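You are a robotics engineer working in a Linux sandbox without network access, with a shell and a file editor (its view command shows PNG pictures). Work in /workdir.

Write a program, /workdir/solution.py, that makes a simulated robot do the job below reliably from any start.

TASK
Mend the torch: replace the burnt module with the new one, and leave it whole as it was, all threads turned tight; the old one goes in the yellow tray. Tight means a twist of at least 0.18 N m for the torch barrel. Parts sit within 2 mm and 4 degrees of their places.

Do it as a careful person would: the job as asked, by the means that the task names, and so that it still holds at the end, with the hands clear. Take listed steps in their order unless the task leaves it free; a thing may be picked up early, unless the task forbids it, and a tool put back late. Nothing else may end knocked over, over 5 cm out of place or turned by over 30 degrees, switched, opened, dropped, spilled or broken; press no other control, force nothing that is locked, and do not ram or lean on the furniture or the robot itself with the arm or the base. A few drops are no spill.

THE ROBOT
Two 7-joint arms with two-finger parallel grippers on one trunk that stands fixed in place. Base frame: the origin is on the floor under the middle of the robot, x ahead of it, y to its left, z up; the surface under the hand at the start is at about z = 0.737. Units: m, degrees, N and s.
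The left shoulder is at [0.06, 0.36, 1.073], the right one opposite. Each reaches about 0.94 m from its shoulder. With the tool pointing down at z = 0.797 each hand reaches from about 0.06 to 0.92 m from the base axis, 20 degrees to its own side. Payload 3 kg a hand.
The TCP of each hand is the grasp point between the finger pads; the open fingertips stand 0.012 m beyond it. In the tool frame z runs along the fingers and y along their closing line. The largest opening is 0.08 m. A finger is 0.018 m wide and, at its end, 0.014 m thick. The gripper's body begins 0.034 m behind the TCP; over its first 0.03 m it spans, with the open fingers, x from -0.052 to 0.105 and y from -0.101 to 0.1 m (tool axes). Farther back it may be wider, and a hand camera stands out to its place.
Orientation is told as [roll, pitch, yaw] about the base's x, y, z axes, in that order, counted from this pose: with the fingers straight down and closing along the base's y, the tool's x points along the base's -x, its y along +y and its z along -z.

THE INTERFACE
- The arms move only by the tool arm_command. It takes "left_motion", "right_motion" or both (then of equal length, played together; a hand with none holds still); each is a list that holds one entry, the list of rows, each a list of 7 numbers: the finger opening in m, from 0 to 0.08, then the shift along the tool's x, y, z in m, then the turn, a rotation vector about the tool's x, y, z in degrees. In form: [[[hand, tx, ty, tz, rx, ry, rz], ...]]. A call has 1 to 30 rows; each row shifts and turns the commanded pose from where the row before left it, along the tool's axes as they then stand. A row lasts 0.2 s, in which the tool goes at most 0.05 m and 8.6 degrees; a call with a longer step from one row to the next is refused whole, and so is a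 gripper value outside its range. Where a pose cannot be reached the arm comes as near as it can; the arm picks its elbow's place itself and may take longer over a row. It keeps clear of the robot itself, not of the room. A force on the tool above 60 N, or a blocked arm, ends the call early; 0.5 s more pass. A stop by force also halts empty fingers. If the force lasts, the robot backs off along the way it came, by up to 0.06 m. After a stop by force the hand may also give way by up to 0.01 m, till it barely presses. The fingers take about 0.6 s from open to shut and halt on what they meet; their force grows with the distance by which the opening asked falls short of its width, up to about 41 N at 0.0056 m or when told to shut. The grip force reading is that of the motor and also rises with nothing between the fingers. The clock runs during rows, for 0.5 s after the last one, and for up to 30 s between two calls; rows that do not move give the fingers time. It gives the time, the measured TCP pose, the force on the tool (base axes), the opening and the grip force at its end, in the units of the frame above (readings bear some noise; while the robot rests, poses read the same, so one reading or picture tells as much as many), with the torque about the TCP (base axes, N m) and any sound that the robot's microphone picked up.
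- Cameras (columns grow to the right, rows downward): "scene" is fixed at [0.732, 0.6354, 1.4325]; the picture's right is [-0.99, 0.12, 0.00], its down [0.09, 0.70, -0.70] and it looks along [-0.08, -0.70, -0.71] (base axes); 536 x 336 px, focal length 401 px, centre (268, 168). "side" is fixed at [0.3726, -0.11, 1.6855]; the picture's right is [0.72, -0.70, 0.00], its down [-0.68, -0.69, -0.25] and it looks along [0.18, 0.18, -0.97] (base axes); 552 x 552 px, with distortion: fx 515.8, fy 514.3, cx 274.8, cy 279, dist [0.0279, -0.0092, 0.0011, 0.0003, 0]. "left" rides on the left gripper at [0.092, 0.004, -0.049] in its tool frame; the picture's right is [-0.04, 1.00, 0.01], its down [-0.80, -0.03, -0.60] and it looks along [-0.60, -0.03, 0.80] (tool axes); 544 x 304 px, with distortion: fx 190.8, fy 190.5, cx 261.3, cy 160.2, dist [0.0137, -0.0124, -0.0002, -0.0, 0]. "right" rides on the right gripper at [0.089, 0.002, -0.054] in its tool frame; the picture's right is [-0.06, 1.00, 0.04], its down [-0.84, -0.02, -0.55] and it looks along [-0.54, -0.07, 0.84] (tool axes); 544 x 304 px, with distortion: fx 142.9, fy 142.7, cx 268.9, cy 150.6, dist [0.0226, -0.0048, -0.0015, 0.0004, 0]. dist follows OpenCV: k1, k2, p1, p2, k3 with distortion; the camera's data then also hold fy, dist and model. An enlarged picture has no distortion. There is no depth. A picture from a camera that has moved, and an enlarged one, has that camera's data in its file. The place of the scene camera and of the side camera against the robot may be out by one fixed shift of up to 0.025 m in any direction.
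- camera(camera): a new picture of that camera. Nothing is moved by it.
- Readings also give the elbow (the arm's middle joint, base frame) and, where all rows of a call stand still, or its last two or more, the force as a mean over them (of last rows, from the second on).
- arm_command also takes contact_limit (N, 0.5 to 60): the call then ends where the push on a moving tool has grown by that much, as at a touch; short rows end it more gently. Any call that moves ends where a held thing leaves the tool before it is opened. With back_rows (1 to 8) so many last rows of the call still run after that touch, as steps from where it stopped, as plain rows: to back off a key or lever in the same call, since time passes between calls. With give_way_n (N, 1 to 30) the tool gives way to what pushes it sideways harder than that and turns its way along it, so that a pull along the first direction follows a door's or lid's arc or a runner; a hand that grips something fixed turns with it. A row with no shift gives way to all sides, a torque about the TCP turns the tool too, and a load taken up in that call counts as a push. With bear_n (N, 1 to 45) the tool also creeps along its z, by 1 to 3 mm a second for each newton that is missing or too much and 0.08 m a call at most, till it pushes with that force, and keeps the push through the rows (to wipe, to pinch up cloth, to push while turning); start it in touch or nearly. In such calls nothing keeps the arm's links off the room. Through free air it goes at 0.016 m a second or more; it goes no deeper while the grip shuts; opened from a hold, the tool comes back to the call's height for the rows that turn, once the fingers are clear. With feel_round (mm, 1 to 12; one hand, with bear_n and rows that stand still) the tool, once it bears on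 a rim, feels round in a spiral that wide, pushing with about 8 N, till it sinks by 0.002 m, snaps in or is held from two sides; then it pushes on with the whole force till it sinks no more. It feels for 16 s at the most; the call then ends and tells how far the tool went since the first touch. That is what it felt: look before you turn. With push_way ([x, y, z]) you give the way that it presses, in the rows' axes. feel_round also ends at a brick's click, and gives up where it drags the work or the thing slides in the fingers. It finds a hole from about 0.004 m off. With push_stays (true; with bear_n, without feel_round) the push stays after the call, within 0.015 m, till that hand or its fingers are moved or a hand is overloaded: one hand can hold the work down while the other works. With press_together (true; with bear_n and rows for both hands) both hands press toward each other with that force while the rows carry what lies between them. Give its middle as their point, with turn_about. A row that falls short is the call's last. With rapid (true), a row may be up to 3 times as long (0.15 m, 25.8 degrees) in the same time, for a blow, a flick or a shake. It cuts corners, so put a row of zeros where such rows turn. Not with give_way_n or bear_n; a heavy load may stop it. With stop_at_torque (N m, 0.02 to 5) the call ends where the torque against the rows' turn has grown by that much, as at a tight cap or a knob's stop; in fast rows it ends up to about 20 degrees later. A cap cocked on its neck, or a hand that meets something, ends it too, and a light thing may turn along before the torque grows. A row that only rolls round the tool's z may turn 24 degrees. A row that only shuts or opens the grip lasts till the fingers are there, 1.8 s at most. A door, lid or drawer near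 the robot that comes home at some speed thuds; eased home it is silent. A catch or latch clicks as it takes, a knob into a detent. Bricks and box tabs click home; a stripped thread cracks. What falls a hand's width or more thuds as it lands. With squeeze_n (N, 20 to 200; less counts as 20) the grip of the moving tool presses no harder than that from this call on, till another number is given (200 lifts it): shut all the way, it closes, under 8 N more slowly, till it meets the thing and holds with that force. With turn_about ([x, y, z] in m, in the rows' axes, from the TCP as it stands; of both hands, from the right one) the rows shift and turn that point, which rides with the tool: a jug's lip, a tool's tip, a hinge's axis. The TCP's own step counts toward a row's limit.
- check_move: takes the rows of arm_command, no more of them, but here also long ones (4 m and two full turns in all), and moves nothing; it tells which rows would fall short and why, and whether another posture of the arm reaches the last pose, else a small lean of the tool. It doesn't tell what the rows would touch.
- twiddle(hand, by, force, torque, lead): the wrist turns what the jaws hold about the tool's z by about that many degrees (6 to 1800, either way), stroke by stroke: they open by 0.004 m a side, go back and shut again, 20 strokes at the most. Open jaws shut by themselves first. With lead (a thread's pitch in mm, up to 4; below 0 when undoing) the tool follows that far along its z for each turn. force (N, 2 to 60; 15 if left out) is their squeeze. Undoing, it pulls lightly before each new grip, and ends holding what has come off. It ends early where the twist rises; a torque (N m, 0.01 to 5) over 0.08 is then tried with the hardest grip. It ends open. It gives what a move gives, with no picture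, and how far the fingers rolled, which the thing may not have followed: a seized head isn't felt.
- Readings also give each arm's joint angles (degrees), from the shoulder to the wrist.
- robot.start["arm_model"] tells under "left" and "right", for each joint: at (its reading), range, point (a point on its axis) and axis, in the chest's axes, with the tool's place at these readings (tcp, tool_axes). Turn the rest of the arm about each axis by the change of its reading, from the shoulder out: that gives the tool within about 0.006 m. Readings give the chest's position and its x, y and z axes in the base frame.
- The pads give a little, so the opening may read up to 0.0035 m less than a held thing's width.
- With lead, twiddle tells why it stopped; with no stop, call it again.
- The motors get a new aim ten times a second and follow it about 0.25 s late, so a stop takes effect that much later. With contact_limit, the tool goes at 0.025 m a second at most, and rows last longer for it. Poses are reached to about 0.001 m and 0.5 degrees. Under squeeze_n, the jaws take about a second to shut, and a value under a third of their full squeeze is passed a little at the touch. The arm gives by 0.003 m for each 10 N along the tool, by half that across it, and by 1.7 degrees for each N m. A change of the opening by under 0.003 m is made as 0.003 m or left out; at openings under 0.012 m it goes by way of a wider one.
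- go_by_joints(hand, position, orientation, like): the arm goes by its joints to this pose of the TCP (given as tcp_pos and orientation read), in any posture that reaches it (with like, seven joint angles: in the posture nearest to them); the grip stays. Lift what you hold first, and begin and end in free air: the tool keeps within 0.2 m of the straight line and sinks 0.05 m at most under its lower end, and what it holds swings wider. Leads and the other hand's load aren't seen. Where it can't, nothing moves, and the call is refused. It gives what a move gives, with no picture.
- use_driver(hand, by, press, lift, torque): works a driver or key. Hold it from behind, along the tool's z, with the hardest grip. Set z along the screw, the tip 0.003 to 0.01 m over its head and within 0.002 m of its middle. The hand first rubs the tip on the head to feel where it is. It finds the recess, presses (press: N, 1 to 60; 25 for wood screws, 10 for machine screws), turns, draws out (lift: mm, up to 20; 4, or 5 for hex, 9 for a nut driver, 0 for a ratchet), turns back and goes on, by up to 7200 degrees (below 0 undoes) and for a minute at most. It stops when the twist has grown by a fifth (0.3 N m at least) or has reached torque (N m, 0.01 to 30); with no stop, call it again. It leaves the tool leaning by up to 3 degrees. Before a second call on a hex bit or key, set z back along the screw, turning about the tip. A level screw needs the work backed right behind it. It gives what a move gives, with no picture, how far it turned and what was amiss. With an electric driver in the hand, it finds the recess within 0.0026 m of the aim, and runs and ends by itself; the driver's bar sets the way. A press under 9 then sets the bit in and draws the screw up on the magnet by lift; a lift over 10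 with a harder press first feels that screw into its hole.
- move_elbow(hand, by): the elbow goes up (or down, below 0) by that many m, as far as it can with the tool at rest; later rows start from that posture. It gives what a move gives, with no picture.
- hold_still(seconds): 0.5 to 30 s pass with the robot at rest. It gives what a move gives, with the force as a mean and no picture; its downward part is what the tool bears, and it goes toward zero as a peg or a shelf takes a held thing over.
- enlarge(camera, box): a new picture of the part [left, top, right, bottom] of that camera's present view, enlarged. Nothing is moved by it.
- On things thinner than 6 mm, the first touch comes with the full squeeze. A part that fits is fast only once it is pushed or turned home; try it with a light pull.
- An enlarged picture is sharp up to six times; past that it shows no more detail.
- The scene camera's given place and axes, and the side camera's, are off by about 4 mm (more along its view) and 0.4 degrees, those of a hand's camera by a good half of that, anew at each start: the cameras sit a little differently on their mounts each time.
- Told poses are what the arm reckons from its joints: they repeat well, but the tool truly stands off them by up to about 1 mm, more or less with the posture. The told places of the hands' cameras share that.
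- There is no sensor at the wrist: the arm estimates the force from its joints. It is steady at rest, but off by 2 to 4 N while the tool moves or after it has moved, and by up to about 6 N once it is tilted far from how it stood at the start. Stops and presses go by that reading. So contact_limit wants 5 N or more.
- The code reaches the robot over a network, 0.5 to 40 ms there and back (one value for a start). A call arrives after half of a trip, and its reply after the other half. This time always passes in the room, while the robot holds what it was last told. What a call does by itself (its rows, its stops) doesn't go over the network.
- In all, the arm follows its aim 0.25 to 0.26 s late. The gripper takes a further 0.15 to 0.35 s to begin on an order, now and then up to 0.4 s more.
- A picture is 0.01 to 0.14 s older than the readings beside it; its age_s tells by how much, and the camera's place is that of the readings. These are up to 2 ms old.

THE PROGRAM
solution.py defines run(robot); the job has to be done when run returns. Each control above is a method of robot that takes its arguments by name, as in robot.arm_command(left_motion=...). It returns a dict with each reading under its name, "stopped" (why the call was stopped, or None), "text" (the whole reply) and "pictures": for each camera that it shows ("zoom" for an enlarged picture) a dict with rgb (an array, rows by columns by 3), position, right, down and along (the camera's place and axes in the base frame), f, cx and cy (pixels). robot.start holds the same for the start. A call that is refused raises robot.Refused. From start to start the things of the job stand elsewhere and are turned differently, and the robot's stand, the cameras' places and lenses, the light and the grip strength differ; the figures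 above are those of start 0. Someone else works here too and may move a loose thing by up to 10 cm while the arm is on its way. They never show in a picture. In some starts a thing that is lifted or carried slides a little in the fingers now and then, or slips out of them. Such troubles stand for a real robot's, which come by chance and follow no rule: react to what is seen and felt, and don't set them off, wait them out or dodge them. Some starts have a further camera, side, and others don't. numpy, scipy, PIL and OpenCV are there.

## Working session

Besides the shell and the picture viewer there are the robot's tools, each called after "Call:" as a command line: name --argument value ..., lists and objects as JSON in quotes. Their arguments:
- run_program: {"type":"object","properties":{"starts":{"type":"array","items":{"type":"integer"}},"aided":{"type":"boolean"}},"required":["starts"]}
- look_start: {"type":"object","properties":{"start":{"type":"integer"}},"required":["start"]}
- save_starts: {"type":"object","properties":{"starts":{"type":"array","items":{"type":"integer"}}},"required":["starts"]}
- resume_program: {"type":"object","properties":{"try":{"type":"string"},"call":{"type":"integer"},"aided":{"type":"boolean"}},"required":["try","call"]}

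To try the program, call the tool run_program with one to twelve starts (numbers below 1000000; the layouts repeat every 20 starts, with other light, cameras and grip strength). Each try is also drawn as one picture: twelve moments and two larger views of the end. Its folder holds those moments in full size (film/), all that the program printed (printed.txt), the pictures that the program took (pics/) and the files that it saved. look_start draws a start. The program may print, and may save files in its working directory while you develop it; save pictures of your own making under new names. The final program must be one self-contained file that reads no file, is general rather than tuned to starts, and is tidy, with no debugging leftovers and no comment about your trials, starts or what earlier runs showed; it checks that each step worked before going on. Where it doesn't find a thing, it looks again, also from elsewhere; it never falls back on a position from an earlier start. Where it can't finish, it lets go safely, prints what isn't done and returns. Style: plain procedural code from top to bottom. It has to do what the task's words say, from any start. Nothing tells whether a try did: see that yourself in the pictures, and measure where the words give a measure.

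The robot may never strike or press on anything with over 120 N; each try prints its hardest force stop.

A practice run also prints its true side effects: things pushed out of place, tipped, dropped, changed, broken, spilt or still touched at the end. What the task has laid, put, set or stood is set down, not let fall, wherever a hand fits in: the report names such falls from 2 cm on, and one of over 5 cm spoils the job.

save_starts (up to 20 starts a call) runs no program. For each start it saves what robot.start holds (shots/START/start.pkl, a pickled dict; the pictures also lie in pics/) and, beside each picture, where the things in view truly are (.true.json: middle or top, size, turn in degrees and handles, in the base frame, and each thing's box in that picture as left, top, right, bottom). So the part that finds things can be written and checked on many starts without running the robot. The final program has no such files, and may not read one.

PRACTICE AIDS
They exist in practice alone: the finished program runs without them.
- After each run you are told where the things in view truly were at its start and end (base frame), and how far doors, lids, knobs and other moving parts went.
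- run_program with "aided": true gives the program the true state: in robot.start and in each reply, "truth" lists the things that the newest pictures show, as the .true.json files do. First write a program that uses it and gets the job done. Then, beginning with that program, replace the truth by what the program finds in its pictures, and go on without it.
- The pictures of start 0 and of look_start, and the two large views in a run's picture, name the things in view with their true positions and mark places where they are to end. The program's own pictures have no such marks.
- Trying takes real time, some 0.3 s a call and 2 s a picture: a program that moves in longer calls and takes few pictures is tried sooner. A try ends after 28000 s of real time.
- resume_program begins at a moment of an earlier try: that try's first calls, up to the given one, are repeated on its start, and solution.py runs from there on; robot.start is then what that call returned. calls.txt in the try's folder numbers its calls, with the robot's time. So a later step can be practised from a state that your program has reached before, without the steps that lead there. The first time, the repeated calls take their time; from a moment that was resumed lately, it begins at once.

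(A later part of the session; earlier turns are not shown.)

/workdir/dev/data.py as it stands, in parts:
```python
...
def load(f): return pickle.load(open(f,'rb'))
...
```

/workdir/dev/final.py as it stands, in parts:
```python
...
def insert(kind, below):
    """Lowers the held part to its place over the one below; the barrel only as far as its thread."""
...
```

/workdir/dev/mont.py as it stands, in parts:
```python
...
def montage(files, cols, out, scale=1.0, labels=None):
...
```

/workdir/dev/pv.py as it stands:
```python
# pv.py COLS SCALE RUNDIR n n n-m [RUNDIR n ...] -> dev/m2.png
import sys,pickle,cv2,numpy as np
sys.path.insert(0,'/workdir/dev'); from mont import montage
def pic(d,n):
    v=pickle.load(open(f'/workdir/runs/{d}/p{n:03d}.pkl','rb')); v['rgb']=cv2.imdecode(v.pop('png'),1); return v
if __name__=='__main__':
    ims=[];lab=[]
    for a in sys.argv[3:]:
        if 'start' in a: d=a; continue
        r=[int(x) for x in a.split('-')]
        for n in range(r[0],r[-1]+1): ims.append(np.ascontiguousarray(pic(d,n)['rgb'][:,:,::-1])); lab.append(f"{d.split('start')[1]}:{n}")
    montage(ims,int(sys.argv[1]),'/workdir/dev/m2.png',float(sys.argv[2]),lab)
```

Call:
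run_program --starts '[3,19,28,35,39,11,16,18]' --aided true

```text
start 3: the program ran to its end; ended at 476 s after 300 calls; force stops 0; side effects: none; picture: runs/025_start3/film.png
truly, at the start (base frame, m): new module middle [0.508, -0.08, 0.748], turned 92.0 degrees; torch reflector middle [0.516, 0.059, 0.809], turned -90.0 degrees; torch lens middle [0.516, 0.059, 0.826], turned -90.0 degrees; torch barrel middle [0.516, 0.059, 0.805], turned -90.0 degrees; burnt module middle [0.516, 0.059, 0.791], turned -90.0 degrees; yellow tray top [0.41, 0.055, 0.738], turned 113.0 degrees; tumbler middle [0.515, 0.282, 0.78], turned -13.0 degrees; tea jar middle [0.752, -0.348, 0.785], turned -133.0 degrees; leaflet middle [0.701, 0.019, 0.867], turned -98.0 degrees; flat brown box lid flap middle [0.504, -0.328, 0.736], turned to 0.0 degrees (shut 90.0, open 0.0); torch case middle [0.516, 0.059, 0.763], turned -90.0 degrees; flat brown box right lid wing middle [0.612, -0.419, 0.736], turned to 0.0 degrees (shut 90.0, open 0.0); flat brown box lid middle [0.504, -0.422, 0.736], turned to 0.0 degrees (shut 90.0, open 0.0); yellow tray middle [0.41, 0.055, 0.744], turned 113.0 degrees; flat brown box left lid wing middle [0.396, -0.418, 0.736], turned to 0.0 degrees (shut 90.0, open 0.0); flat brown box right back ear middle [0.621, -0.521, 0.736], turned to 0.0 degrees (shut 90.0, open 0.0)
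truly, at the end (base frame, m): new module middle [0.516, 0.059, 0.791], turned 82.0 degrees; torch reflector middle [0.516, 0.06, 0.809], turned -90.0 degrees; torch lens middle [0.517, 0.06, 0.826], turned -90.0 degrees; torch barrel middle [0.516, 0.059, 0.805], turned 45.0 degrees; burnt module middle [0.405, 0.055, 0.751], turned -40.0 degrees; yellow tray top [0.41, 0.055, 0.738], turned 113.0 degrees; torch case middle [0.516, 0.059, 0.763], turned -89.0 degrees; leaflet middle [0.701, 0.019, 0.867], turned -98.0 degrees; yellow tray middle [0.41, 0.055, 0.744], turned 113.0 degrees; tumbler middle [0.515, 0.282, 0.78], turned -13.0 degrees; flat brown box left back ear middle [0.386, -0.52, 0.736], turned to 0.0 degrees (shut 90.0, open 0.0); flat brown box left side middle [0.385, -0.622, 0.736], turned to 0.0 degrees (shut 90.0, open 0.0); flat brown box left lid wing middle [0.396, -0.418, 0.736], turned to 0.0 degrees (shut 90.0, open 0.0); flat brown box back wall middle [0.504, -0.52, 0.736], turned to -0.0 degrees (shut 90.0, open 0.0); flat brown box middle [0.503, -0.623, 0.736], turned 0.0 degrees; flat brown box left front ear middle [0.385, -0.728, 0.736], turned to -0.0 degrees (shut 90.0, open 0.0)
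truly, parts that move: flat brown box lid flap turns from 90 (shut) to 0 (open) degrees: 0 at the start, 0 to 0 on the way, 0 at the end; flat brown box right lid wing turns from 90 (shut) to 0 (open) degrees: 0 at the start, 0 to 0 on the way, 0 at the end; flat brown box lid turns from 90 (shut) to 0 (open) degrees: 0 at the start, 0 to 0 on the way, 0 at the end; flat brown box left lid wing turns from 90 (shut) to 0 (open) degrees: 0 at the start, 0 to 0 on the way, 0 at the end; flat brown box right back ear turns from 90 (shut) to 0 (open) degrees: 0 at the start, 0 to 0 on the way, 0 at the end; flat brown box left back ear turns from 90 (shut) to 0 (open) degrees: 0 at the start, 0 to 0 on the way, 0 at the end; flat brown box left side turns from 90 (shut) to 0 (open) degrees: 0 at the start, 0 to 0 on the way, 0 at the end; flat brown box back wall turns from 90 (shut) to 0 (open) degrees: -0 at the start, -0 to -0 on the way, -0 at the end
The torch is mended and the burnt module is in the tray.

start 19: the program ran to its end; ended at 1245 s after 872 calls; force stops 0; side effects: none; picture: runs/025_start19/film.png
truly, at the start (base frame, m): new module middle [0.563, 0.101, 0.761], turned -128.0 degrees; torch reflector middle [0.505, 0.113, 0.825], turned -95.0 degrees; torch lens middle [0.505, 0.113, 0.842], turned -95.0 degrees; torch barrel middle [0.505, 0.113, 0.823], turned -40.0 degrees; yellow tray top [0.364, 0.063, 0.751], turned -97.0 degrees; wire middle [0.464, 0.514, 0.832], turned to -0.0 degrees (shut 0.0, open 80.0); wire middle [0.466, 0.54, 0.832], turned to -0.0 degrees (shut 0.0, open 80.0); wire middle [0.468, 0.566, 0.832], turned to -0.0 degrees (shut 0.0, open 80.0); wire middle [0.47, 0.592, 0.832], turned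 to -0.0 degrees (shut 0.0, open 80.0); wire middle [0.468, 0.566, 0.81], turned to 0.0 degrees (shut 0.0, open 80.0); tumbler middle [0.586, 0.504, 0.793], turned 122.0 degrees; thick yellow wire middle [0.462, 0.514, 0.775], turned -95.0 degrees; red lock peg middle [0.46, 0.488, 0.767], turned -95.0 degrees; wire middle [0.47, 0.592, 0.81], turned to 0.0 degrees (shut 0.0, open 80.0); wire middle [0.472, 0.618, 0.832], turned to -0.0 degrees (shut 0.0, open 80.0); thick grey wire middle [0.464, 0.54, 0.775], turned -95.0 degrees
truly, at the end (base frame, m): new module middle [0.563, 0.101, 0.761], turned -128.0 degrees; torch reflector middle [0.446, 0.253, 0.761], turned -114.0 degrees; torch lens middle [0.446, 0.253, 0.778], turned -114.0 degrees; torch barrel middle [0.505, -0.027, 0.777], turned -13.0 degrees; burnt module middle [0.366, 0.06, 0.765], turned -95.0 degrees; yellow tray top [0.364, 0.063, 0.751], turned -97.0 degrees; leaflet middle [0.745, 0.119, 0.879], turned -88.0 degrees; torch case middle [0.504, 0.113, 0.776], turned -95.0 degrees; flat brown box left side middle [0.323, -0.556, 0.748], turned to 0.0 degrees (shut 90.0, open 0.0); flat brown box middle [0.441, -0.565, 0.748], turned -5.0 degrees; flat brown box left back ear middle [0.331, -0.454, 0.748], turned to 0.0 degrees (shut 90.0, open 0.0); flat brown box left front ear middle [0.315, -0.661, 0.748], turned to -0.0 degrees (shut 90.0, open 0.0); yellow tray middle [0.364, 0.063, 0.759], turned -97.0 degrees; flat brown box front wall middle [0.433, -0.668, 0.748], turned to -0.0 degrees (shut 90.0, open 0.0); flat brown box back wall middle [0.449, -0.462, 0.748], turned to -0.0 degrees (shut 90.0, open 0.0); flat brown box wall top middle [0.431, -0.693, 0.748], turned to -0.0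 degrees (shut 90.0, open 0.0)
truly, parts that move: wire turns from 0 (shut) to 80 (open) degrees: -0 at the start, -0 to -0 on the way, -0 at the end; wire turns from 0 (shut) to 80 (open) degrees: -0 at the start, -0 to -0 on the way, -0 at the end; wire turns from 0 (shut) to 80 (open) degrees: -0 at the start, -0 to -0 on the way, -0 at the end; wire turns from 0 (shut) to 80 (open) degrees: -0 at the start, -0 to -0 on the way, -0 at the end; wire turns from 0 (shut) to 80 (open) degrees: 0 at the start, 0 to 0 on the way, 0 at the end; wire turns from 0 (shut) to 80 (open) degrees: 0 at the start, 0 to 0 on the way, 0 at the end; wire turns from 0 (shut) to 80 (open) degrees: -0 at the start, -0 to -0 on the way, -0 at the end; flat brown box left side turns from 90 (shut) to 0 (open) degrees: 0 at the start, 0 to 0 on the way, 0 at the end
Trouble: the new module is not where it was
Trouble: the fingers did not get round the new module
Trouble: the fingers did not get round the new module
Trouble: the new module is not where it was
Trouble: the fingers did not get round the new module
Trouble: the fingers did not get round the new module
Trouble: the fingers did not get round the new module
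Trouble: the fingers did not get round the new module
Trouble: the fingers did not get round the new module
Trouble: the fingers did not get round the new module
Not done: the torch is not mended.

start 28: the program ran to its end; ended at 1412 s after 1024 calls; force stops 0; side effects: none; picture: runs/025_start28/film.png
truly, at the start (base frame, m): new module middle [0.431, -0.017, 0.76], turned 180.0 degrees; torch reflector middle [0.442, 0.073, 0.823], turned -89.0 degrees; torch lens middle [0.442, 0.073, 0.84], turned -89.0 degrees; torch barrel middle [0.442, 0.073, 0.819], turned -89.0 degrees; burnt module middle [0.442, 0.073, 0.804], turned -89.0 degrees; yellow tray top [0.327, -0.07, 0.751], turned -44.0 degrees; tumbler middle [0.612, -0.284, 0.793], turned -13.0 degrees; flat brown box right lid wing middle [0.547, -0.404, 0.748], turned to 0.0 degrees (shut 90.0, open 0.0); flat brown box lid flap middle [0.438, -0.314, 0.748], turned to 0.0 degrees (shut 90.0, open 0.0); red lock peg middle [0.363, 0.436, 0.768], turned -89.0 degrees; leaflet middle [0.709, 0.043, 0.879], turned -92.0 degrees; flat brown box lid middle [0.439, -0.408, 0.748], turned to 0.0 degrees (shut 90.0, open 0.0); flat brown box right back ear middle [0.558, -0.505, 0.748], turned to 0.0 degrees (shut 90.0, open 0.0); torch case middle [0.442, 0.073, 0.776], turned -89.0 degrees; flat brown box back wall middle [0.44, -0.506, 0.748], turned to -0.0 degrees (shut 90.0, open 0.0); flat brown box left lid wing middle [0.33, -0.406, 0.748], turned to 0.0 degrees (shut 90.0, open 0.0)
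truly, at the end (base frame, m): new module middle [0.593, -0.151, 0.761], turned -2.0 degrees; torch reflector middle [0.463, 0.214, 0.76], turned -128.0 degrees; torch lens middle [0.463, 0.214, 0.777], turned -128.0 degrees; torch barrel middle [0.322, 0.134, 0.777], turned -62.0 degrees; burnt module middle [0.331, -0.071, 0.764], turned 169.0 degrees; yellow tray top [0.327, -0.07, 0.751], turned -44.0 degrees; torch case middle [0.442, 0.073, 0.776], turned -89.0 degrees; leaflet middle [0.709, 0.043, 0.879], turned -92.0 degrees; flat brown box left side middle [0.323, -0.611, 0.748], turned to 0.0 degrees (shut 90.0, open 0.0); flat brown box left back ear middle [0.322, -0.508, 0.748], turned to 0.0 degrees (shut 90.0, open 0.0); yellow tray middle [0.327, -0.07, 0.757], turned -44.0 degrees; flat brown box middle [0.442, -0.609, 0.748], turned 1.0 degrees; flat brown box back wall middle [0.44, -0.506, 0.748], turned to -0.0 degrees (shut 90.0, open 0.0); flat brown box left lid wing middle [0.33, -0.406, 0.748], turned to 0.0 degrees (shut 90.0, open 0.0); flat brown box left front ear middle [0.325, -0.716, 0.748], turned to -0.0 degrees (shut 90.0, open 0.0); flat brown box lid middle [0.439, -0.408, 0.748], turned to 0.0 degrees (shut 90.0, open 0.0)
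truly, parts that move: flat brown box right lid wing turns from 90 (shut) to 0 (open) degrees: 0 at the start, 0 to 0 on the way, 0 at the end; flat brown box lid flap turns from 90 (shut) to 0 (open) degrees: 0 at the start, 0 to 0 on the way, 0 at the end; flat brown box lid turns from 90 (shut) to 0 (open) degrees: 0 at the start, 0 to 0 on the way, 0 at the end; flat brown box right back ear turns from 90 (shut) to 0 (open) degrees: 0 at the start, 0 to 0 on the way, 0 at the end; flat brown box back wall turns from 90 (shut) to 0 (open) degrees: -0 at the start, -0 to -0 on the way, -0 at the end; flat brown box left lid wing turns from 90 (shut) to 0 (open) degrees: 0 at the start, 0 to 0 on the way, 0 at the end; flat brown box left side turns from 90 (shut) to 0 (open) degrees: 0 at the start, 0 to 0 on the way, 0 at the end; flat brown box left back ear turns from 90 (shut) to 0 (open) degrees: 0 at the start, 0 to 0 on the way, 0 at the end
Trouble: the fingers did not get round the new module
Trouble: stopped in row 4 (left hand): the held thing left the tool; the comman
Trouble: the burnt module was not found
Trouble: the burnt module was not found
Trouble: the burnt module was not found
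Trouble: the burnt module was not found
Trouble: the burnt module was not found
Trouble: the burnt module was not found
Trouble: the burnt module was not found
Trouble: the burnt module was not found
Not done: the torch is not mended.

start 35: the program ran to its end; ended at 498 s after 312 calls; force stops 0; side effects: none; picture: runs/025_start35/film.png
truly, at the start (base frame, m): new module middle [0.538, 0.248, 0.751], turned -160.0 degrees; torch reflector middle [0.511, 0.138, 0.81], turned -84.0 degrees; torch lens middle [0.511, 0.138, 0.826], turned -84.0 degrees; torch barrel middle [0.511, 0.138, 0.808], turned 171.0 degrees; yellow tray top [0.386, -0.057, 0.741], turned 99.0 degrees; torch case middle [0.511, 0.138, 0.765], turned -84.0 degrees; red lock peg middle [0.398, 0.496, 0.758], turned -84.0 degrees; thick yellow wire middle [0.394, 0.523, 0.767], turned -84.0 degrees; thick grey wire middle [0.391, 0.549, 0.767], turned -84.0 degrees; leaflet middle [0.731, 0.093, 0.87], turned -81.0 degrees; flat brown box lid flap middle [0.541, -0.248, 0.739], turned to 0.0 degrees (shut 90.0, open 0.0); yellow tray middle [0.386, -0.057, 0.748], turned 99.0 degrees; flat brown box lid middle [0.551, -0.341, 0.739], turned to 0.0 degrees (shut 90.0, open 0.0); flat brown box right lid wing middle [0.658, -0.327, 0.739], turned to 0.0 degrees (shut 90.0, open 0.0); flat brown box left lid wing middle [0.443, -0.349, 0.739], turned to 0.0 degrees (shut 90.0, open 0.0); green tea tin middle [0.868, -0.231, 0.792], turned -62.0 degrees
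truly, at the end (base frame, m): new module middle [0.511, 0.138, 0.793], turned 176.0 degrees; torch reflector middle [0.511, 0.138, 0.81], turned -103.0 degrees; torch lens middle [0.511, 0.138, 0.826], turned -104.0 degrees; torch barrel middle [0.511, 0.138, 0.806], turned -174.0 degrees; burnt module middle [0.385, -0.056, 0.754], turned -77.0 degrees; yellow tray top [0.386, -0.057, 0.741], turned 99.0 degrees; torch case middle [0.511, 0.138, 0.765], turned -83.0 degrees; leaflet middle [0.731, 0.093, 0.87], turned -81.0 degrees; flat brown box left side middle [0.454, -0.553, 0.739], turned to 0.0 degrees (shut 90.0, open 0.0); flat brown box left back ear middle [0.444, -0.451, 0.739], turned to 0.0 degrees (shut 90.0, open 0.0); yellow tray middle [0.386, -0.057, 0.748], turned 99.0 degrees; flat brown box left front ear middle [0.465, -0.658, 0.739], turned to -0.0 degrees (shut 90.0, open 0.0); flat brown box middle [0.572, -0.541, 0.739], turned 6.0 degrees; flat brown box left lid wing middle [0.443, -0.349, 0.739], turned to 0.0 degrees (shut 90.0, open 0.0); flat brown box back wall middle [0.561, -0.438, 0.739], turned to -0.0 degrees (shut 90.0, open 0.0); flat brown box front wall middle [0.582, -0.644, 0.739], turned to -0.0 degrees (shut 90.0, open 0.0)
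truly, parts that move: flat brown box lid flap turns from 90 (shut) to 0 (open) degrees: 0 at the start, 0 to 0 on the way, 0 at the end; flat brown box lid turns from 90 (shut) to 0 (open) degrees: 0 at the start, 0 to 0 on the way, 0 at the end; flat brown box right lid wing turns from 90 (shut) to 0 (open) degrees: 0 at the start, 0 to 0 on the way, 0 at the end; flat brown box left lid wing turns from 90 (shut) to 0 (open) degrees: 0 at the start, 0 to 0 on the way, 0 at the end; flat brown box left side turns from 90 (shut) to 0 (open) degrees: 0 at the start, 0 to 0 on the way, 0 at the end; flat brown box left back ear turns from 90 (shut) to 0 (open) degrees: 0 at the start, 0 to 0 on the way, 0 at the end; flat brown box left front ear turns from 90 (shut) to 0 (open) degrees: -0 at the start, -0 to -0 on the way, -0 at the end; flat brown box back wall turns from 90 (shut) to 0 (open) degrees: -0 at the start, -0 to -0 on the way, -0 at the end
The torch is mended and the burnt module is in the tray.

start 39: the program ran to its end; ended at 1192 s after 868 calls; force stops 0; side effects: none; picture: runs/025_start39/film.png
truly, at the start (base frame, m): new module middle [0.563, 0.101, 0.761], turned -128.0 degrees; torch reflector middle [0.505, 0.114, 0.825], turned -95.0 degrees; torch lens middle [0.505, 0.114, 0.842], turned -95.0 degrees; torch barrel middle [0.505, 0.114, 0.823], turned -40.0 degrees; yellow tray top [0.364, 0.063, 0.751], turned -97.0 degrees; flat brown box lid flap middle [0.464, -0.271, 0.748], turned to 0.0 degrees (shut 90.0, open 0.0); torch case middle [0.505, 0.114, 0.776], turned -95.0 degrees; wire middle [0.463, 0.514, 0.81], turned to -0.0 degrees (shut 0.0, open 80.0); red lock peg middle [0.459, 0.488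, 0.767], turned -95.0 degrees; flat brown box lid middle [0.457, -0.364, 0.748], turned to 0.0 degrees (shut 90.0, open 0.0); flat brown box right lid wing middle [0.565, -0.37, 0.748], turned to 0.0 degrees (shut 90.0, open 0.0); thick yellow wire middle [0.462, 0.514, 0.775], turned -95.0 degrees; yellow tray middle [0.364, 0.063, 0.759], turned -97.0 degrees; leaflet middle [0.745, 0.119, 0.879], turned -88.0 degrees; tumbler middle [0.586, 0.504, 0.793], turned 122.0 degrees; flat brown box left lid wing middle [0.349, -0.353, 0.748], turned to 0.0 degrees (shut 90.0, open 0.0)
truly, at the end (base frame, m): new module middle [0.563, 0.101, 0.761], turned -128.0 degrees; torch reflector middle [0.445, 0.253, 0.761], turned -74.0 degrees; torch lens middle [0.445, 0.254, 0.778], turned -74.0 degrees; torch barrel middle [0.505, -0.026, 0.777], turned -12.0 degrees; burnt module middle [0.365, 0.06, 0.765], turned -80.0 degrees; yellow tray top [0.364, 0.063, 0.751], turned -97.0 degrees; leaflet middle [0.745, 0.119, 0.879], turned -88.0 degrees; torch case middle [0.505, 0.114, 0.776], turned -94.0 degrees; flat brown box left side middle [0.323, -0.556, 0.748], turned to 0.0 degrees (shut 90.0, open 0.0); flat brown box middle [0.441, -0.565, 0.748], turned -5.0 degrees; flat brown box left back ear middle [0.332, -0.453, 0.748], turned to 0.0 degrees (shut 90.0, open 0.0); flat brown box left front ear middle [0.315, -0.661, 0.748], turned to -0.0 degrees (shut 90.0, open 0.0); yellow tray middle [0.364, 0.063, 0.759], turned -97.0 degrees; flat brown box front wall middle [0.433, -0.668, 0.748], turned to -0.0 degrees (shut 90.0, open 0.0); flat brown box back wall middle [0.449, -0.462, 0.748], turned to -0.0 degrees (shut 90.0, open 0.0); flat brown box wall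 top middle [0.431, -0.693, 0.748], turned to -0.0 degrees (shut 90.0, open 0.0)
truly, parts that move: flat brown box lid flap turns from 90 (shut) to 0 (open) degrees: 0 at the start, 0 to 0 on the way, 0 at the end; wire turns from 0 (shut) to 80 (open) degrees: -0 at the start, -0 to -0 on the way, -0 at the end; flat brown box lid turns from 90 (shut) to 0 (open) degrees: 0 at the start, 0 to 0 on the way, 0 at the end; flat brown box right lid wing turns from 90 (shut) to 0 (open) degrees: 0 at the start, 0 to 0 on the way, 0 at the end; flat brown box left lid wing turns from 90 (shut) to 0 (open) degrees: 0 at the start, 0 to 0 on the way, 0 at the end; flat brown box left side turns from 90 (shut) to 0 (open) degrees: 0 at the start, 0 to 0 on the way, 0 at the end; flat brown box left back ear turns from 90 (shut) to 0 (open) degrees: 0 at the start, 0 to 0 on the way, 0 at the end; flat brown box left front ear turns from 90 (shut) to 0 (open) degrees: -0 at the start, -0 to -0 on the way, -0 at the end
Trouble: the fingers did not get round the new module
Trouble: the new module is not where it was
Trouble: the fingers did not get round the new module
Trouble: the new module is not where it was
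Trouble: the fingers did not get round the new module
Trouble: the fingers did not get round the new module
Trouble: the fingers did not get round the new module
Trouble: the fingers did not get round the new module
Trouble: the fingers did not get round the new module
Trouble: the fingers did not get round the new module
Not done: the torch is not mended.

start 11: the program ran to its end; ended at 473 s after 293 calls; force stops 0; side effects: none; picture: runs/025_start11/film.png
truly, at the start (base frame, m): new module middle [0.464, 0.003, 0.746], turned -26.0 degrees; torch reflector middle [0.516, 0.079, 0.815], turned -84.0 degrees; torch lens middle [0.516, 0.079, 0.833], turned -84.0 degrees; torch barrel middle [0.516, 0.079, 0.81], turned -84.0 degrees; yellow tray top [0.381, -0.042, 0.735], turned 106.0 degrees; wire middle [0.402, 0.46, 0.826], turned to -0.0 degrees (shut 0.0, open 80.0); wire middle [0.399, 0.489, 0.826], turned to -0.0 degrees (shut 0.0, open 80.0); wire middle [0.396, 0.518, 0.826], turned to -0.0 degrees (shut 0.0, open 80.0); red lock peg middle [0.403, 0.431, 0.753], turned -84.0 degrees; thick yellow wire middle [0.4, 0.46, 0.762], turned -84.0 degrees; wire middle [0.393, 0.547, 0.826], turned to -0.0 degrees (shut 0.0, open 80.0); yellow tray middle [0.381, -0.042, 0.743], turned 106.0 degrees; thick grey wire middle [0.397, 0.489, 0.762], turned -84.0 degrees; leaflet middle [0.7, 0.119, 0.863], turned -88.0 degrees; flat brown box lid flap middle [0.548, -0.307, 0.732], turned to 0.0 degrees (shut 90.0, open 0.0); wire middle [0.384, 0.575, 0.826], turned to 0.0 degrees (shut 0.0, open 80.0)
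truly, at the end (base frame, m): new module middle [0.517, 0.079, 0.794], turned -96.0 degrees; torch reflector middle [0.517, 0.079, 0.815], turned -108.0 degrees; torch lens middle [0.516, 0.079, 0.833], turned -110.0 degrees; torch barrel middle [0.516, 0.079, 0.81], turned -49.0 degrees; burnt module middle [0.38, -0.041, 0.75], turned -66.0 degrees; yellow tray top [0.382, -0.043, 0.735], turned 106.0 degrees; torch case middle [0.516, 0.079, 0.763], turned -83.0 degrees; leaflet middle [0.7, 0.119, 0.863], turned -88.0 degrees; yellow tray middle [0.382, -0.043, 0.743], turned 106.0 degrees; flat brown box left back ear middle [0.452, -0.511, 0.732], turned to 0.0 degrees (shut 90.0, open 0.0); flat brown box left side middle [0.463, -0.613, 0.732], turned to 0.0 degrees (shut 90.0, open 0.0); flat brown box left lid wing middle [0.45, -0.409, 0.732], turned to 0.0 degrees (shut 90.0, open 0.0); flat brown box left front ear middle [0.474, -0.717, 0.732], turned to -0.0 degrees (shut 90.0, open 0.0); flat brown box back wall middle [0.569, -0.497, 0.732], turned to -0.0 degrees (shut 90.0, open 0.0); flat brown box middle [0.58, -0.6, 0.732], turned 6.0 degrees
truly, parts that move: wire turns from 0 (shut) to 80 (open) degrees: -0 at the start, -0 to -0 on the way, -0 at the end; wire turns from 0 (shut) to 80 (open) degrees: -0 at the start, -0 to -0 on the way, -0 at the end; wire turns from 0 (shut) to 80 (open) degrees: -0 at the start, -0 to -0 on the way, -0 at the end; wire turns from 0 (shut) to 80 (open) degrees: -0 at the start, -0 to -0 on the way, -0 at the end; flat brown box lid flap turns from 90 (shut) to 0 (open) degrees: 0 at the start, 0 to 0 on the way, 0 at the end; wire turns from 0 (shut) to 80 (open) degrees: 0 at the start, 0 to 0 on the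 way, 0 at the end; flat brown box left back ear turns from 90 (shut) to 0 (open) degrees: 0 at the start, 0 to 0 on the way, 0 at the end; flat brown box left side turns from 90 (shut) to 0 (open) degrees: 0 at the start, 0 to 0 on the way, 0 at the end
The torch is mended and the burnt module is in the tray.

start 16: the program ran to its end; ended at 499 s after 298 calls; force stops 0; side effects: none; picture: runs/025_start16/film.png
truly, at the start (base frame, m): new module middle [0.344, -0.067, 0.757], turned 161.0 degrees; torch reflector middle [0.442, 0.077, 0.817], turned -89.0 degrees; torch lens middle [0.442, 0.077, 0.833], turned -89.0 degrees; torch barrel middle [0.442, 0.077, 0.813], turned -89.0 degrees; yellow tray top [0.482, -0.023, 0.748], turned 179.0 degrees; tea jar middle [0.505, 0.285, 0.795], turned -177.0 degrees; wire middle [0.363, 0.472, 0.829], turned to -0.0 degrees (shut 0.0, open 80.0); wire middle [0.362, 0.472, 0.807], turned to 0.0 degrees (shut 0.0, open 80.0); wire middle [0.362, 0.498, 0.807], turned to 0.0 degrees (shut 0.0, open 80.0); wire middle [0.361, 0.524, 0.807], turned to 0.0 degrees (shut 0.0, open 80.0); red lock peg middle [0.361, 0.446, 0.764], turned -89.0 degrees; thick yellow wire middle [0.361, 0.472, 0.772], turned -89.0 degrees; leaflet middle [0.688, -0.004, 0.877], turned -96.0 degrees; thick grey wire middle [0.361, 0.498, 0.772], turned -89.0 degrees; wire middle [0.361, 0.55, 0.807], turned to -0.0 degrees (shut 0.0, open 80.0); yellow tray middle [0.482, -0.023, 0.755], turned 179.0 degrees
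truly, at the end (base frame, m): new module middle [0.441, 0.077, 0.799], turned 169.0 degrees; torch reflector middle [0.441, 0.077, 0.817], turned -90.0 degrees; torch lens middle [0.442, 0.077, 0.833], turned -91.0 degrees; torch barrel middle [0.442, 0.077, 0.813], turned 115.0 degrees; burnt module middle [0.485, -0.025, 0.761], turned 12.0 degrees; yellow tray top [0.483, -0.023, 0.748], turned 179.0 degrees; torch case middle [0.442, 0.077, 0.772], turned -88.0 degrees; yellow tray middle [0.483, -0.023, 0.755], turned 179.0 degrees; leaflet middle [0.688, -0.004, 0.877], turned -96.0 degrees; flat brown box left side middle [0.325, -0.607, 0.746], turned to 0.0 degrees (shut 90.0, open 0.0); flat brown box left back ear middle [0.324, -0.504, 0.746], turned to 0.0 degrees (shut 90.0, open 0.0); tea jar middle [0.521, 0.312, 0.795], turned 176.0 degrees; flat brown box middle [0.443, -0.605, 0.746], turned 1.0 degrees; flat brown box back wall middle [0.441, -0.501, 0.746], turned to -0.0 degrees (shut 90.0, open 0.0); flat brown box left front ear middle [0.327, -0.712, 0.746], turned to -0.0 degrees (shut 90.0, open 0.0); flat brown box left lid wing middle [0.331, -0.402, 0.746], turned to 0.0 degrees (shut 90.0, open 0.0)
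truly, parts that move: wire turns from 0 (shut) to 80 (open) degrees: -0 at the start, -0 to -0 on the way, -0 at the end; wire turns from 0 (shut) to 80 (open) degrees: 0 at the start, 0 to 0 on the way, 0 at the end; wire turns from 0 (shut) to 80 (open) degrees: 0 at the start, 0 to 0 on the way, 0 at the end; wire turns from 0 (shut) to 80 (open) degrees: 0 at the start, 0 to 0 on the way, 0 at the end; wire turns from 0 (shut) to 80 (open) degrees: -0 at the start, -0 to -0 on the way, -0 at the end; wire turns from 0 (shut) to 80 (open) degrees: 0 at the start, 0 to 0 on the way, 0 at the end; flat brown box left side turns from 90 (shut) to 0 (open) degrees: 0 at the start, 0 to 0 on the way, 0 at the end; flat brown box left back ear turns from 90 (shut) to 0 (open) degrees: 0 at the start, 0 to 0 on the way, 0 at the end
The torch is mended and the burnt module is in the tray.

start 18: the program ran to its end; ended at 472 s after 296 calls; force stops 0; side effects: none; picture: runs/025_start18/film.png
truly, at the start (base frame, m): new module middle [0.36, 0.011, 0.746], turned -154.0 degrees; torch reflector middle [0.474, 0.114, 0.813], turned -96.0 degrees; torch lens middle [0.474, 0.114, 0.83], turned -96.0 degrees; torch barrel middle [0.474, 0.114, 0.809], turned 69.0 degrees; burnt module middle [0.474, 0.114, 0.793], turned -96.0 degrees; yellow tray top [0.462, -0.034, 0.736], turned -69.0 degrees; wire middle [0.435, 0.516, 0.817], turned to 0.0 degrees (shut 0.0, open 80.0); wire middle [0.443, 0.594, 0.817], turned to 0.0 degrees (shut 0.0, open 80.0); flat brown box right lid wing middle [0.526, -0.371, 0.733], turned to 0.0 degrees (shut 90.0, open 0.0); red lock peg middle [0.435, 0.49, 0.752], turned -96.0 degrees; leaflet middle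 [0.688, 0.08, 0.865], turned -99.0 degrees; thick yellow wire middle [0.437, 0.516, 0.76], turned -96.0 degrees; wire middle [0.445, 0.619, 0.817], turned to 0.0 degrees (shut 0.0, open 80.0); flat brown box lid flap middle [0.427, -0.27, 0.733], turned to 0.0 degrees (shut 90.0, open 0.0); thick grey wire middle [0.439, 0.542, 0.76], turned -96.0 degrees; yellow tray middle [0.462, -0.034, 0.743], turned -69.0 degrees
truly, at the end (base frame, m): new module middle [0.474, 0.114, 0.793], turned 155.0 degrees; torch reflector middle [0.475, 0.114, 0.813], turned -85.0 degrees; torch lens middle [0.475, 0.114, 0.83], turned -85.0 degrees; torch barrel middle [0.474, 0.114, 0.808], turned -132.0 degrees; burnt module middle [0.46, -0.034, 0.75], turned -37.0 degrees; yellow tray top [0.462, -0.034, 0.736], turned -69.0 degrees; torch case middle [0.474, 0.114, 0.762], turned -95.0 degrees; leaflet middle [0.688, 0.08, 0.865], turned -99.0 degrees; yellow tray middle [0.462, -0.034, 0.743], turned -69.0 degrees; flat brown box middle [0.398, -0.563, 0.733], turned -6.0 degrees; flat brown box left side middle [0.281, -0.552, 0.733], turned to 0.0 degrees (shut 90.0, open 0.0); flat brown box front wall middle [0.388, -0.666, 0.733], turned to -0.0 degrees (shut 90.0, open 0.0); flat brown box back wall middle [0.408, -0.46, 0.733], turned to -0.0 degrees (shut 90.0, open 0.0); flat brown box left back ear middle [0.291, -0.45, 0.733], turned to 0.0 degrees (shut 90.0, open 0.0); flat brown box left front ear middle [0.271, -0.657, 0.733], turned to -0.0 degrees (shut 90.0, open 0.0); flat brown box wall top middle [0.386, -0.691, 0.733], turned to -0.0 degrees (shut 90.0, open 0.0)
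truly, parts that move: wire turns from 0 (shut) to 80 (open) degrees: 0 at the start, 0 to 0 on the way, 0 at the end; wire turns from 0 (shut) to 80 (open) degrees: 0 at the start, 0 to 0 on the way, 0 at the end; flat brown box right lid wing turns from 90 (shut) to 0 (open) degrees: 0 at the start, 0 to 0 on the way, 0 at the end; wire turns from 0 (shut) to 80 (open) degrees: 0 at the start, 0 to 0 on the way, 0 at the end; flat brown box lid flap turns from 90 (shut) to 0 (open) degrees: 0 at the start, 0 to 0 on the way, 0 at the end; flat brown box left side turns from 90 (shut) to 0 (open) degrees: 0 at the start, 0 to 0 on the way, 0 at the end; flat brown box back wall turns from 90 (shut) to 0 (open) degrees: -0 at the start, -0 to -0 on the way, -0 at the end; flat brown box left back ear turns from 90 (shut) to 0 (open) degrees: 0 at the start, 0 to 0 on the way, 0 at the end
The torch is mended and the burnt module is in the tray.
```

```bash
cd /workdir; grep -h roll_to runs/025_*/log.txt | awk '{print $9}' | sort -n | uniq -c | tr '\n' ';'; echo; grep -c "stop True" runs/025_*/log.txt | tr '\n' ' '; echo; grep -E "best_pose new|v1 a1 new|PRINT" runs/025_start19/log.txt | cut -c1-150 | head -24; echo; grep -E "best_pose new|new module sup|PRINT|burnt module" runs/025_start28/log.txt | cut -c1-170 | sed -n '8,36p'
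```

```text
      9 0;     19 1;     19 2;     11 3;      5 4;      1 5;
runs/025_start11/log.txt:0 runs/025_start16/log.txt:0 runs/025_start18/log.txt:0 runs/025_start19/log.txt:0 runs/025_start28/log.txt:0 runs/025_start3/log.txt:0 runs/025_start35/log.txt:0 runs/025_start39/log.txt:0 
 216  288.3 p053 best_pose new module [563.0 101.0 22.0] [0.0 0.0 -10.0] unreach 0 
 218  291.6 p054 measure v1 a1 new module sup 0.75 at [563.4 101.1 12.3] tilt 0.6 | err [0.4 0.1 0.6] true tilt 0 
 220  295.6 p055 measure v1 a1 new module sup 0.05 at [571.5 89.4 12.2] tilt 0.3 | err [8.5 -11.6 0.4] true tilt 0 
 220  295.6 p055 PRINT Trouble: the new module is not where it was
 287  386.4 p079 best_pose new module [564.0 101.0 22.0] [0.0 0.0 -150.0] unreach 0 
 290  390.5 p080 measure v1 a1 new module sup 0.81 at [563.4 101.1 13.1] tilt 0.3 | err [0.4 0.1 1.4] true tilt 0 
 292  401.6 p080 PRINT Trouble: the fingers did not get round the new module
 358  490.9 p104 best_pose new module [563.0 101.0 22.0] [0.0 0.0 30.0] unreach 0 
 361  497.9 p105 measure v1 a1 new module sup 0.79 at [563.5 100.9 13.1] tilt 0.1 | err [0.5 -0.1 1.4] true tilt 0 
 363  506.5 p105 PRINT Trouble: the fingers did not get round the new module
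 430  597.8 p129 best_pose new module [564.0 101.0 23.0] [0.0 0.0 -10.0] unreach 0 
 433  605.0 p130 measure v1 a1 new module sup 0.78 at [563.1 100.7 13.2] tilt 0.3 | err [0.1 -0.3 1.5] true tilt 0 
 435  608.8 p131 measure v1 a1 new module sup 0.06 at [569.4 91.9 13.2] tilt 0.5 | err [6.4 -9.1 1.5] true tilt 0 
 435  608.8 p131 PRINT Trouble: the new module is not where it was
 502  698.2 p155 best_pose new module [564.0 101.0 23.0] [0.0 0.0 -150.0] unreach 0 
 505  702.1 p156 measure v1 a1 new module sup 0.75 at [563.7 101.3 13.7] tilt 2.0 | err [0.7 0.3 1.9] true tilt 0 
 507  713.0 p156 PRINT Trouble: the fingers did not get round the new module
 574  801.6 p180 best_pose new module [564.0 101.0 22.0] [0.0 0.0 -100.0] unreach 0 
 577  805.4 p181 measure v1 a1 new module sup 0.85 at [563.2 100.6 13.0] tilt 0.3 | err [0.2 -0.4 1.3] true tilt 0 
 579  815.2 p181 PRINT Trouble: the fingers did not get round the new module
 646  905.9 p205 best_pose new module [564.0 101.0 22.0] [0.0 0.0 30.0] unreach 0 
 649  912.9 p206 measure v1 a1 new module sup 0.79 at [563.5 100.7 13.0] tilt 0.0 | err [0.5 -0.3 1.3] true tilt 0 
 651  921.4 p206 PRINT Trouble: the fingers did not get round the new module
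 719 1013.9 p230 best_pose new module [563.0 101.0 22.0] [0.0 0.0 -150.0] unreach 0 

 188  239.9 p045 best_pose burnt module [329.0 -72.0 26.0] [0.0 0.0 -118.0] unreach 0 
 193  245.8 p047 measure v1 a7 HELD burnt module sup 0.71 at [329.8 -71.8 76.7] tilt 1.1 | err [-0.2 0.2 -0.4] true tilt 1 
 208  271.3 p050 measure v3 a1 burnt module sup 0.77 at [331.2 -70.7 18.4] tilt 0.6 | err [0.2 0.3 0.3] true tilt 0 
 217  282.2 p053 best_pose new module [431.0 -16.0 24.0] [0.0 0.0 50.0] unreach 0 
 220  289.9 p054 measure v1 a1 new module sup 0.89 at [431.0 -16.3 14.8] tilt 0.1 | err [0.0 0.7 0.7] true tilt 0 
 221  293.6 p054 PRINT Trouble: the fingers did not get round the new module
 271  354.1 p072 measure v3 a1 new module sup 0.82 at [431.2 -16.4 14.9] tilt 0.1 | err [0.2 0.6 0.8] true tilt 0 
 271  354.1 p072 sweep burnt module 23271x1 [330.0 -70.0 14.0]:0.90 [335.0 -65.0 14.0]:0.70 [442.0 70.0 53.0]:0.70 [335.0 -75.0 14.0]:0.69 
 280  367.8 p075 measure v3 a1 burnt module sup 0.71 at [331.2 -70.5 18.2] tilt 0.1 | err [0.2 0.5 0.1] true tilt 0 
 280  367.8 p075 look_round ['barrel', 'optics', 'new module', 'burnt module'] (4s)
 289  378.7 p078 best_pose new module [431.0 -16.0 24.0] [0.0 0.0 -60.0] unreach 0 
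 291  381.8 p079 measure v1 a1 new module sup 0.92 at [431.3 -16.2 14.7] tilt 0.2 | err [0.3 0.8 0.7] true tilt 0 
 293  385.7 p080 measure v1 a1 new module sup 0.72 at [431.3 -16.9 14.7] tilt 0.2 | err [0.3 0.1 0.6] true tilt 0 
 299  391.6 p081 measure v1 a7 HELD new module sup 0.77 at [431.6 -16.2 34.3] tilt 0.4 | err [0.6 -0.2 0.2] true tilt 0 
 301  394.1 p081 PRINT Trouble: stopped in row 4 (left hand): the held thing left the tool; the commanded pose is now the measured one
 353  458.5 p099 measure v3 a1 new module sup 0.10 at [331.2 -70.6 18.7] tilt 0.6 | err [-261.8 80.4 3.7] true tilt 90 
 353  458.5 p099 measure v3 a120 new module sup 0.65 at [331.2 -70.5 14.1] tilt 179.8 | err [-261.8 80.5 -1.0] true tilt 90 
 353  458.5 p099 sweep burnt module 21918x1 [443.0 70.0 53.0]:0.69 [443.0 73.0 61.0]:0.62 [438.0 75.0 53.0]:0.59 [448.0 75.0 53.0]:0.58 
 360  470.3 p102 measure v3 a1 burnt module sup 0.44 at [442.3 73.0 43.0] tilt 2.9 home [-0.3 0.1 -15.4] | err [111.3 144.0 25.0] true tilt 0 
 360  470.3 p102 measure v3 a120 burnt module sup 0.44 at [442.3 73.0 43.0] tilt 2.9 home [-0.3 0.1 -15.4] | err [111.3 144.0 25.0] true tilt 0 
 360  470.3 p102 sweep burnt module 21493x16 [440.0 73.0 14.0]:0.58 [480.0 73.0 14.0]:0.57 [483.0 55.0 14.0]:0.56 [483.0 65.0 14.0]:0.56 (4s)
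 366  482.6 p105 measure v3 a1 burnt module sup 0.30 at [440.3 63.4 23.7] tilt 174.4 home [-2.3 -9.6 -34.7] | err [109.3 134.4 5.7] true tilt 0 
 366  482.6 p105 measure v3 a120 burnt module sup 0.36 at [444.5 71.8 30.5] tilt 172.3 home [1.9 -1.2 -27.9] | err [113.5 142.8 12.5] true tilt 0 
 374  494.2 p108 measure v3 a1 burnt module sup 0.27 at [464.0 55.9 12.9] tilt 87.2 | err [133.0 126.9 -5.2] true tilt 0 
 374  494.2 p108 measure v3 a120 burnt module sup 0.27 at [461.7 58.0 12.4] tilt 26.6 | err [130.7 129.0 -5.6] true tilt 0 
 382  505.9 p111 measure v3 a1 burnt module sup 0.29 at [483.3 57.7 10.8] tilt 89.7 | err [152.3 128.7 -7.3] true tilt 0 
 382  505.9 p111 measure v3 a120 burnt module sup 0.27 at [464.3 61.0 2.6] tilt 109.1 | err [133.3 132.0 -15.5] true tilt 0 
 382  505.9 p111 sweep burnt module 28083x17 [443.0 73.0 33.0]:0.74 [443.0 73.0 29.0]:0.73 [443.0 73.0 37.0]:0.73 [443.0 73.0 41.0]:0.73 
 388  518.5 p114 measure v3 a1 burnt module sup 0.46 at [442.5 73.1 43.0] tilt 2.8 home [-0.2 0.1 -15.4] | err [111.5 144.1 24.9] true tilt 0 
```

```bash
cd /workdir; python3 dev/pv.py 3 0.5 025_start19 54 55 80 105 181 025_start28 54; python3 -c "
import cv2; print(cv2.imread('dev/m2.png').shape)"; sed -n '221,223p' runs/025_start28/calls.txt
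```

```text
(307, 816, 3)
221 293.6 s arm_command
222 294.6 s arm_command
223 295.9 s arm_command
```

View /workdir/dev/m2.png

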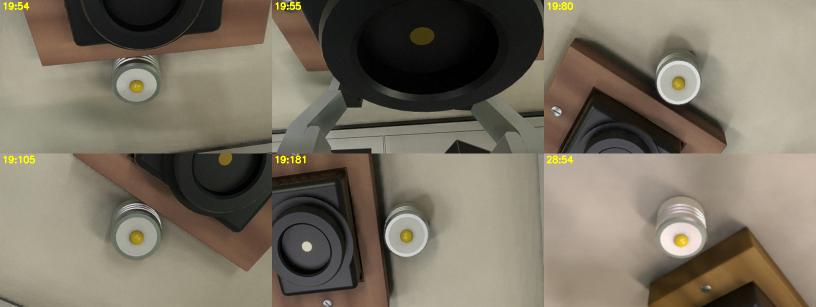

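```bash
cd /workdir; ls runs | grep -E '^01[345]' | tr '\n' ' '; ls runs/014_*/ | grep pkl | tr '\n' ' '| cut -c1-600; echo; ls runs/015_*/ | grep pkl | tr '\n' ' ' | cut -c1-600; cat dev/mont.py
```

```text
013_start20 014_start20 015_start20 01_module0.pkl 02_module0b.pkl 03_module1.pkl 04_module1b.pkl 05_module2.pkl 06_module2b.pkl 07_module3.pkl 08_module3b.pkl 09_reflector0.pkl 10_reflector0b.pkl 11_reflector1.pkl 12_reflector1b.pkl 13_reflector2.pkl 14_reflector2b.pkl 15_reflector3.pkl 16_reflector3b.pkl 17_lens0.pkl 18_lens1.pkl n0_0.pkl n0_1.pkl n0_2.pkl n1_0.pkl n1_1.pkl n1_2.pkl r0_0.pkl r0_1.pkl r0_2.pkl r1_0.pkl r1_1.pkl r1_2.pkl 

01_module0.pkl 02_module0b.pkl 03_module1.pkl 04_module1b.pkl 05_sunk.pkl 06_sunk.pkl 07_sunk.pkl 08_sunk.pkl 09_sunk.pkl 10_sunkgrip.pkl 11_sunklift.pkl 12_x.pkl 13_see_lens.pkl 14_grip.pkl 15_lift.pkl 16_hover.pkl d0.pkl d1.pkl d2.pkl lost.pkl 
import cv2, numpy as np, sys
def montage(files, cols, out, scale=1.0, labels=None):
    ims=[cv2.imread(f) if isinstance(f,str) else f for f in files]
    h=max(i.shape[0] for i in ims if i is not None); w=max(i.shape[1] for i in ims if i is not None)
    rows=(len(ims)+cols-1)//cols
    M=np.zeros((rows*h,cols*w,3),np.uint8)
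    for k,i in enumerate(ims):
        if i is None: continue
        r,c=divmod(k,cols); M[r*h:r*h+i.shape[0],c*w:c*w+i.shape[1]]=i
        if labels: cv2.putText(M,str(labels[k]),(c*w+4,r*h+18),0,0.6,(0,255,255),2)
    if scale!=1: M=cv2.resize(M,None,fx=scale,fy=scale,interpolation=cv2.INTER_AREA if scale<1 else cv2.INTER_CUBIC)
    cv2.imwrite(out,M)
if __name__=='__main__':
    montage(sys.argv[4:],int(sys.argv[2]),sys.argv[1],float(sys.argv[3]),[f.split('/')[-1][:-4] for f in sys.argv[4:]])
```

```bash
cd /workdir; python3 - <<'E'
import sys,pickle,cv2,numpy as np
sys.path.insert(0,'dev'); from mont import montage; from pv import pic
ims=[];lab=[]
def add(im,l):
    h,w=im.shape[:2]; m=min(h,w); im=im[(h-m)//2:(h+m)//2,(w-m)//2:(w+m)//2]; ims.append(cv2.resize(np.ascontiguousarray(im[:,:,::-1]),(200,200),interpolation=cv2.INTER_AREA)); lab.append(l)
for f in ['014_start20/01_module0','014_start20/03_module1','014_start20/05_module2','014_start20/07_module3','015_start20/05_sunk','015_start20/07_sunk','015_start20/11_sunklift','014_start20/17_lens0','014_start20/18_lens1','014_start20/11_reflector1','014_start20/13_reflector2']:
    add(pickle.load(open(f'runs/{f}.pkl','rb'))['rgb'],f.split('/')[1])
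for n in (45,47,97,100): add(pic('025_start28',n)['rgb'],n)
montage(ims,5,'dev/m2.png',1,lab)
E
```

```text
(no output)
```

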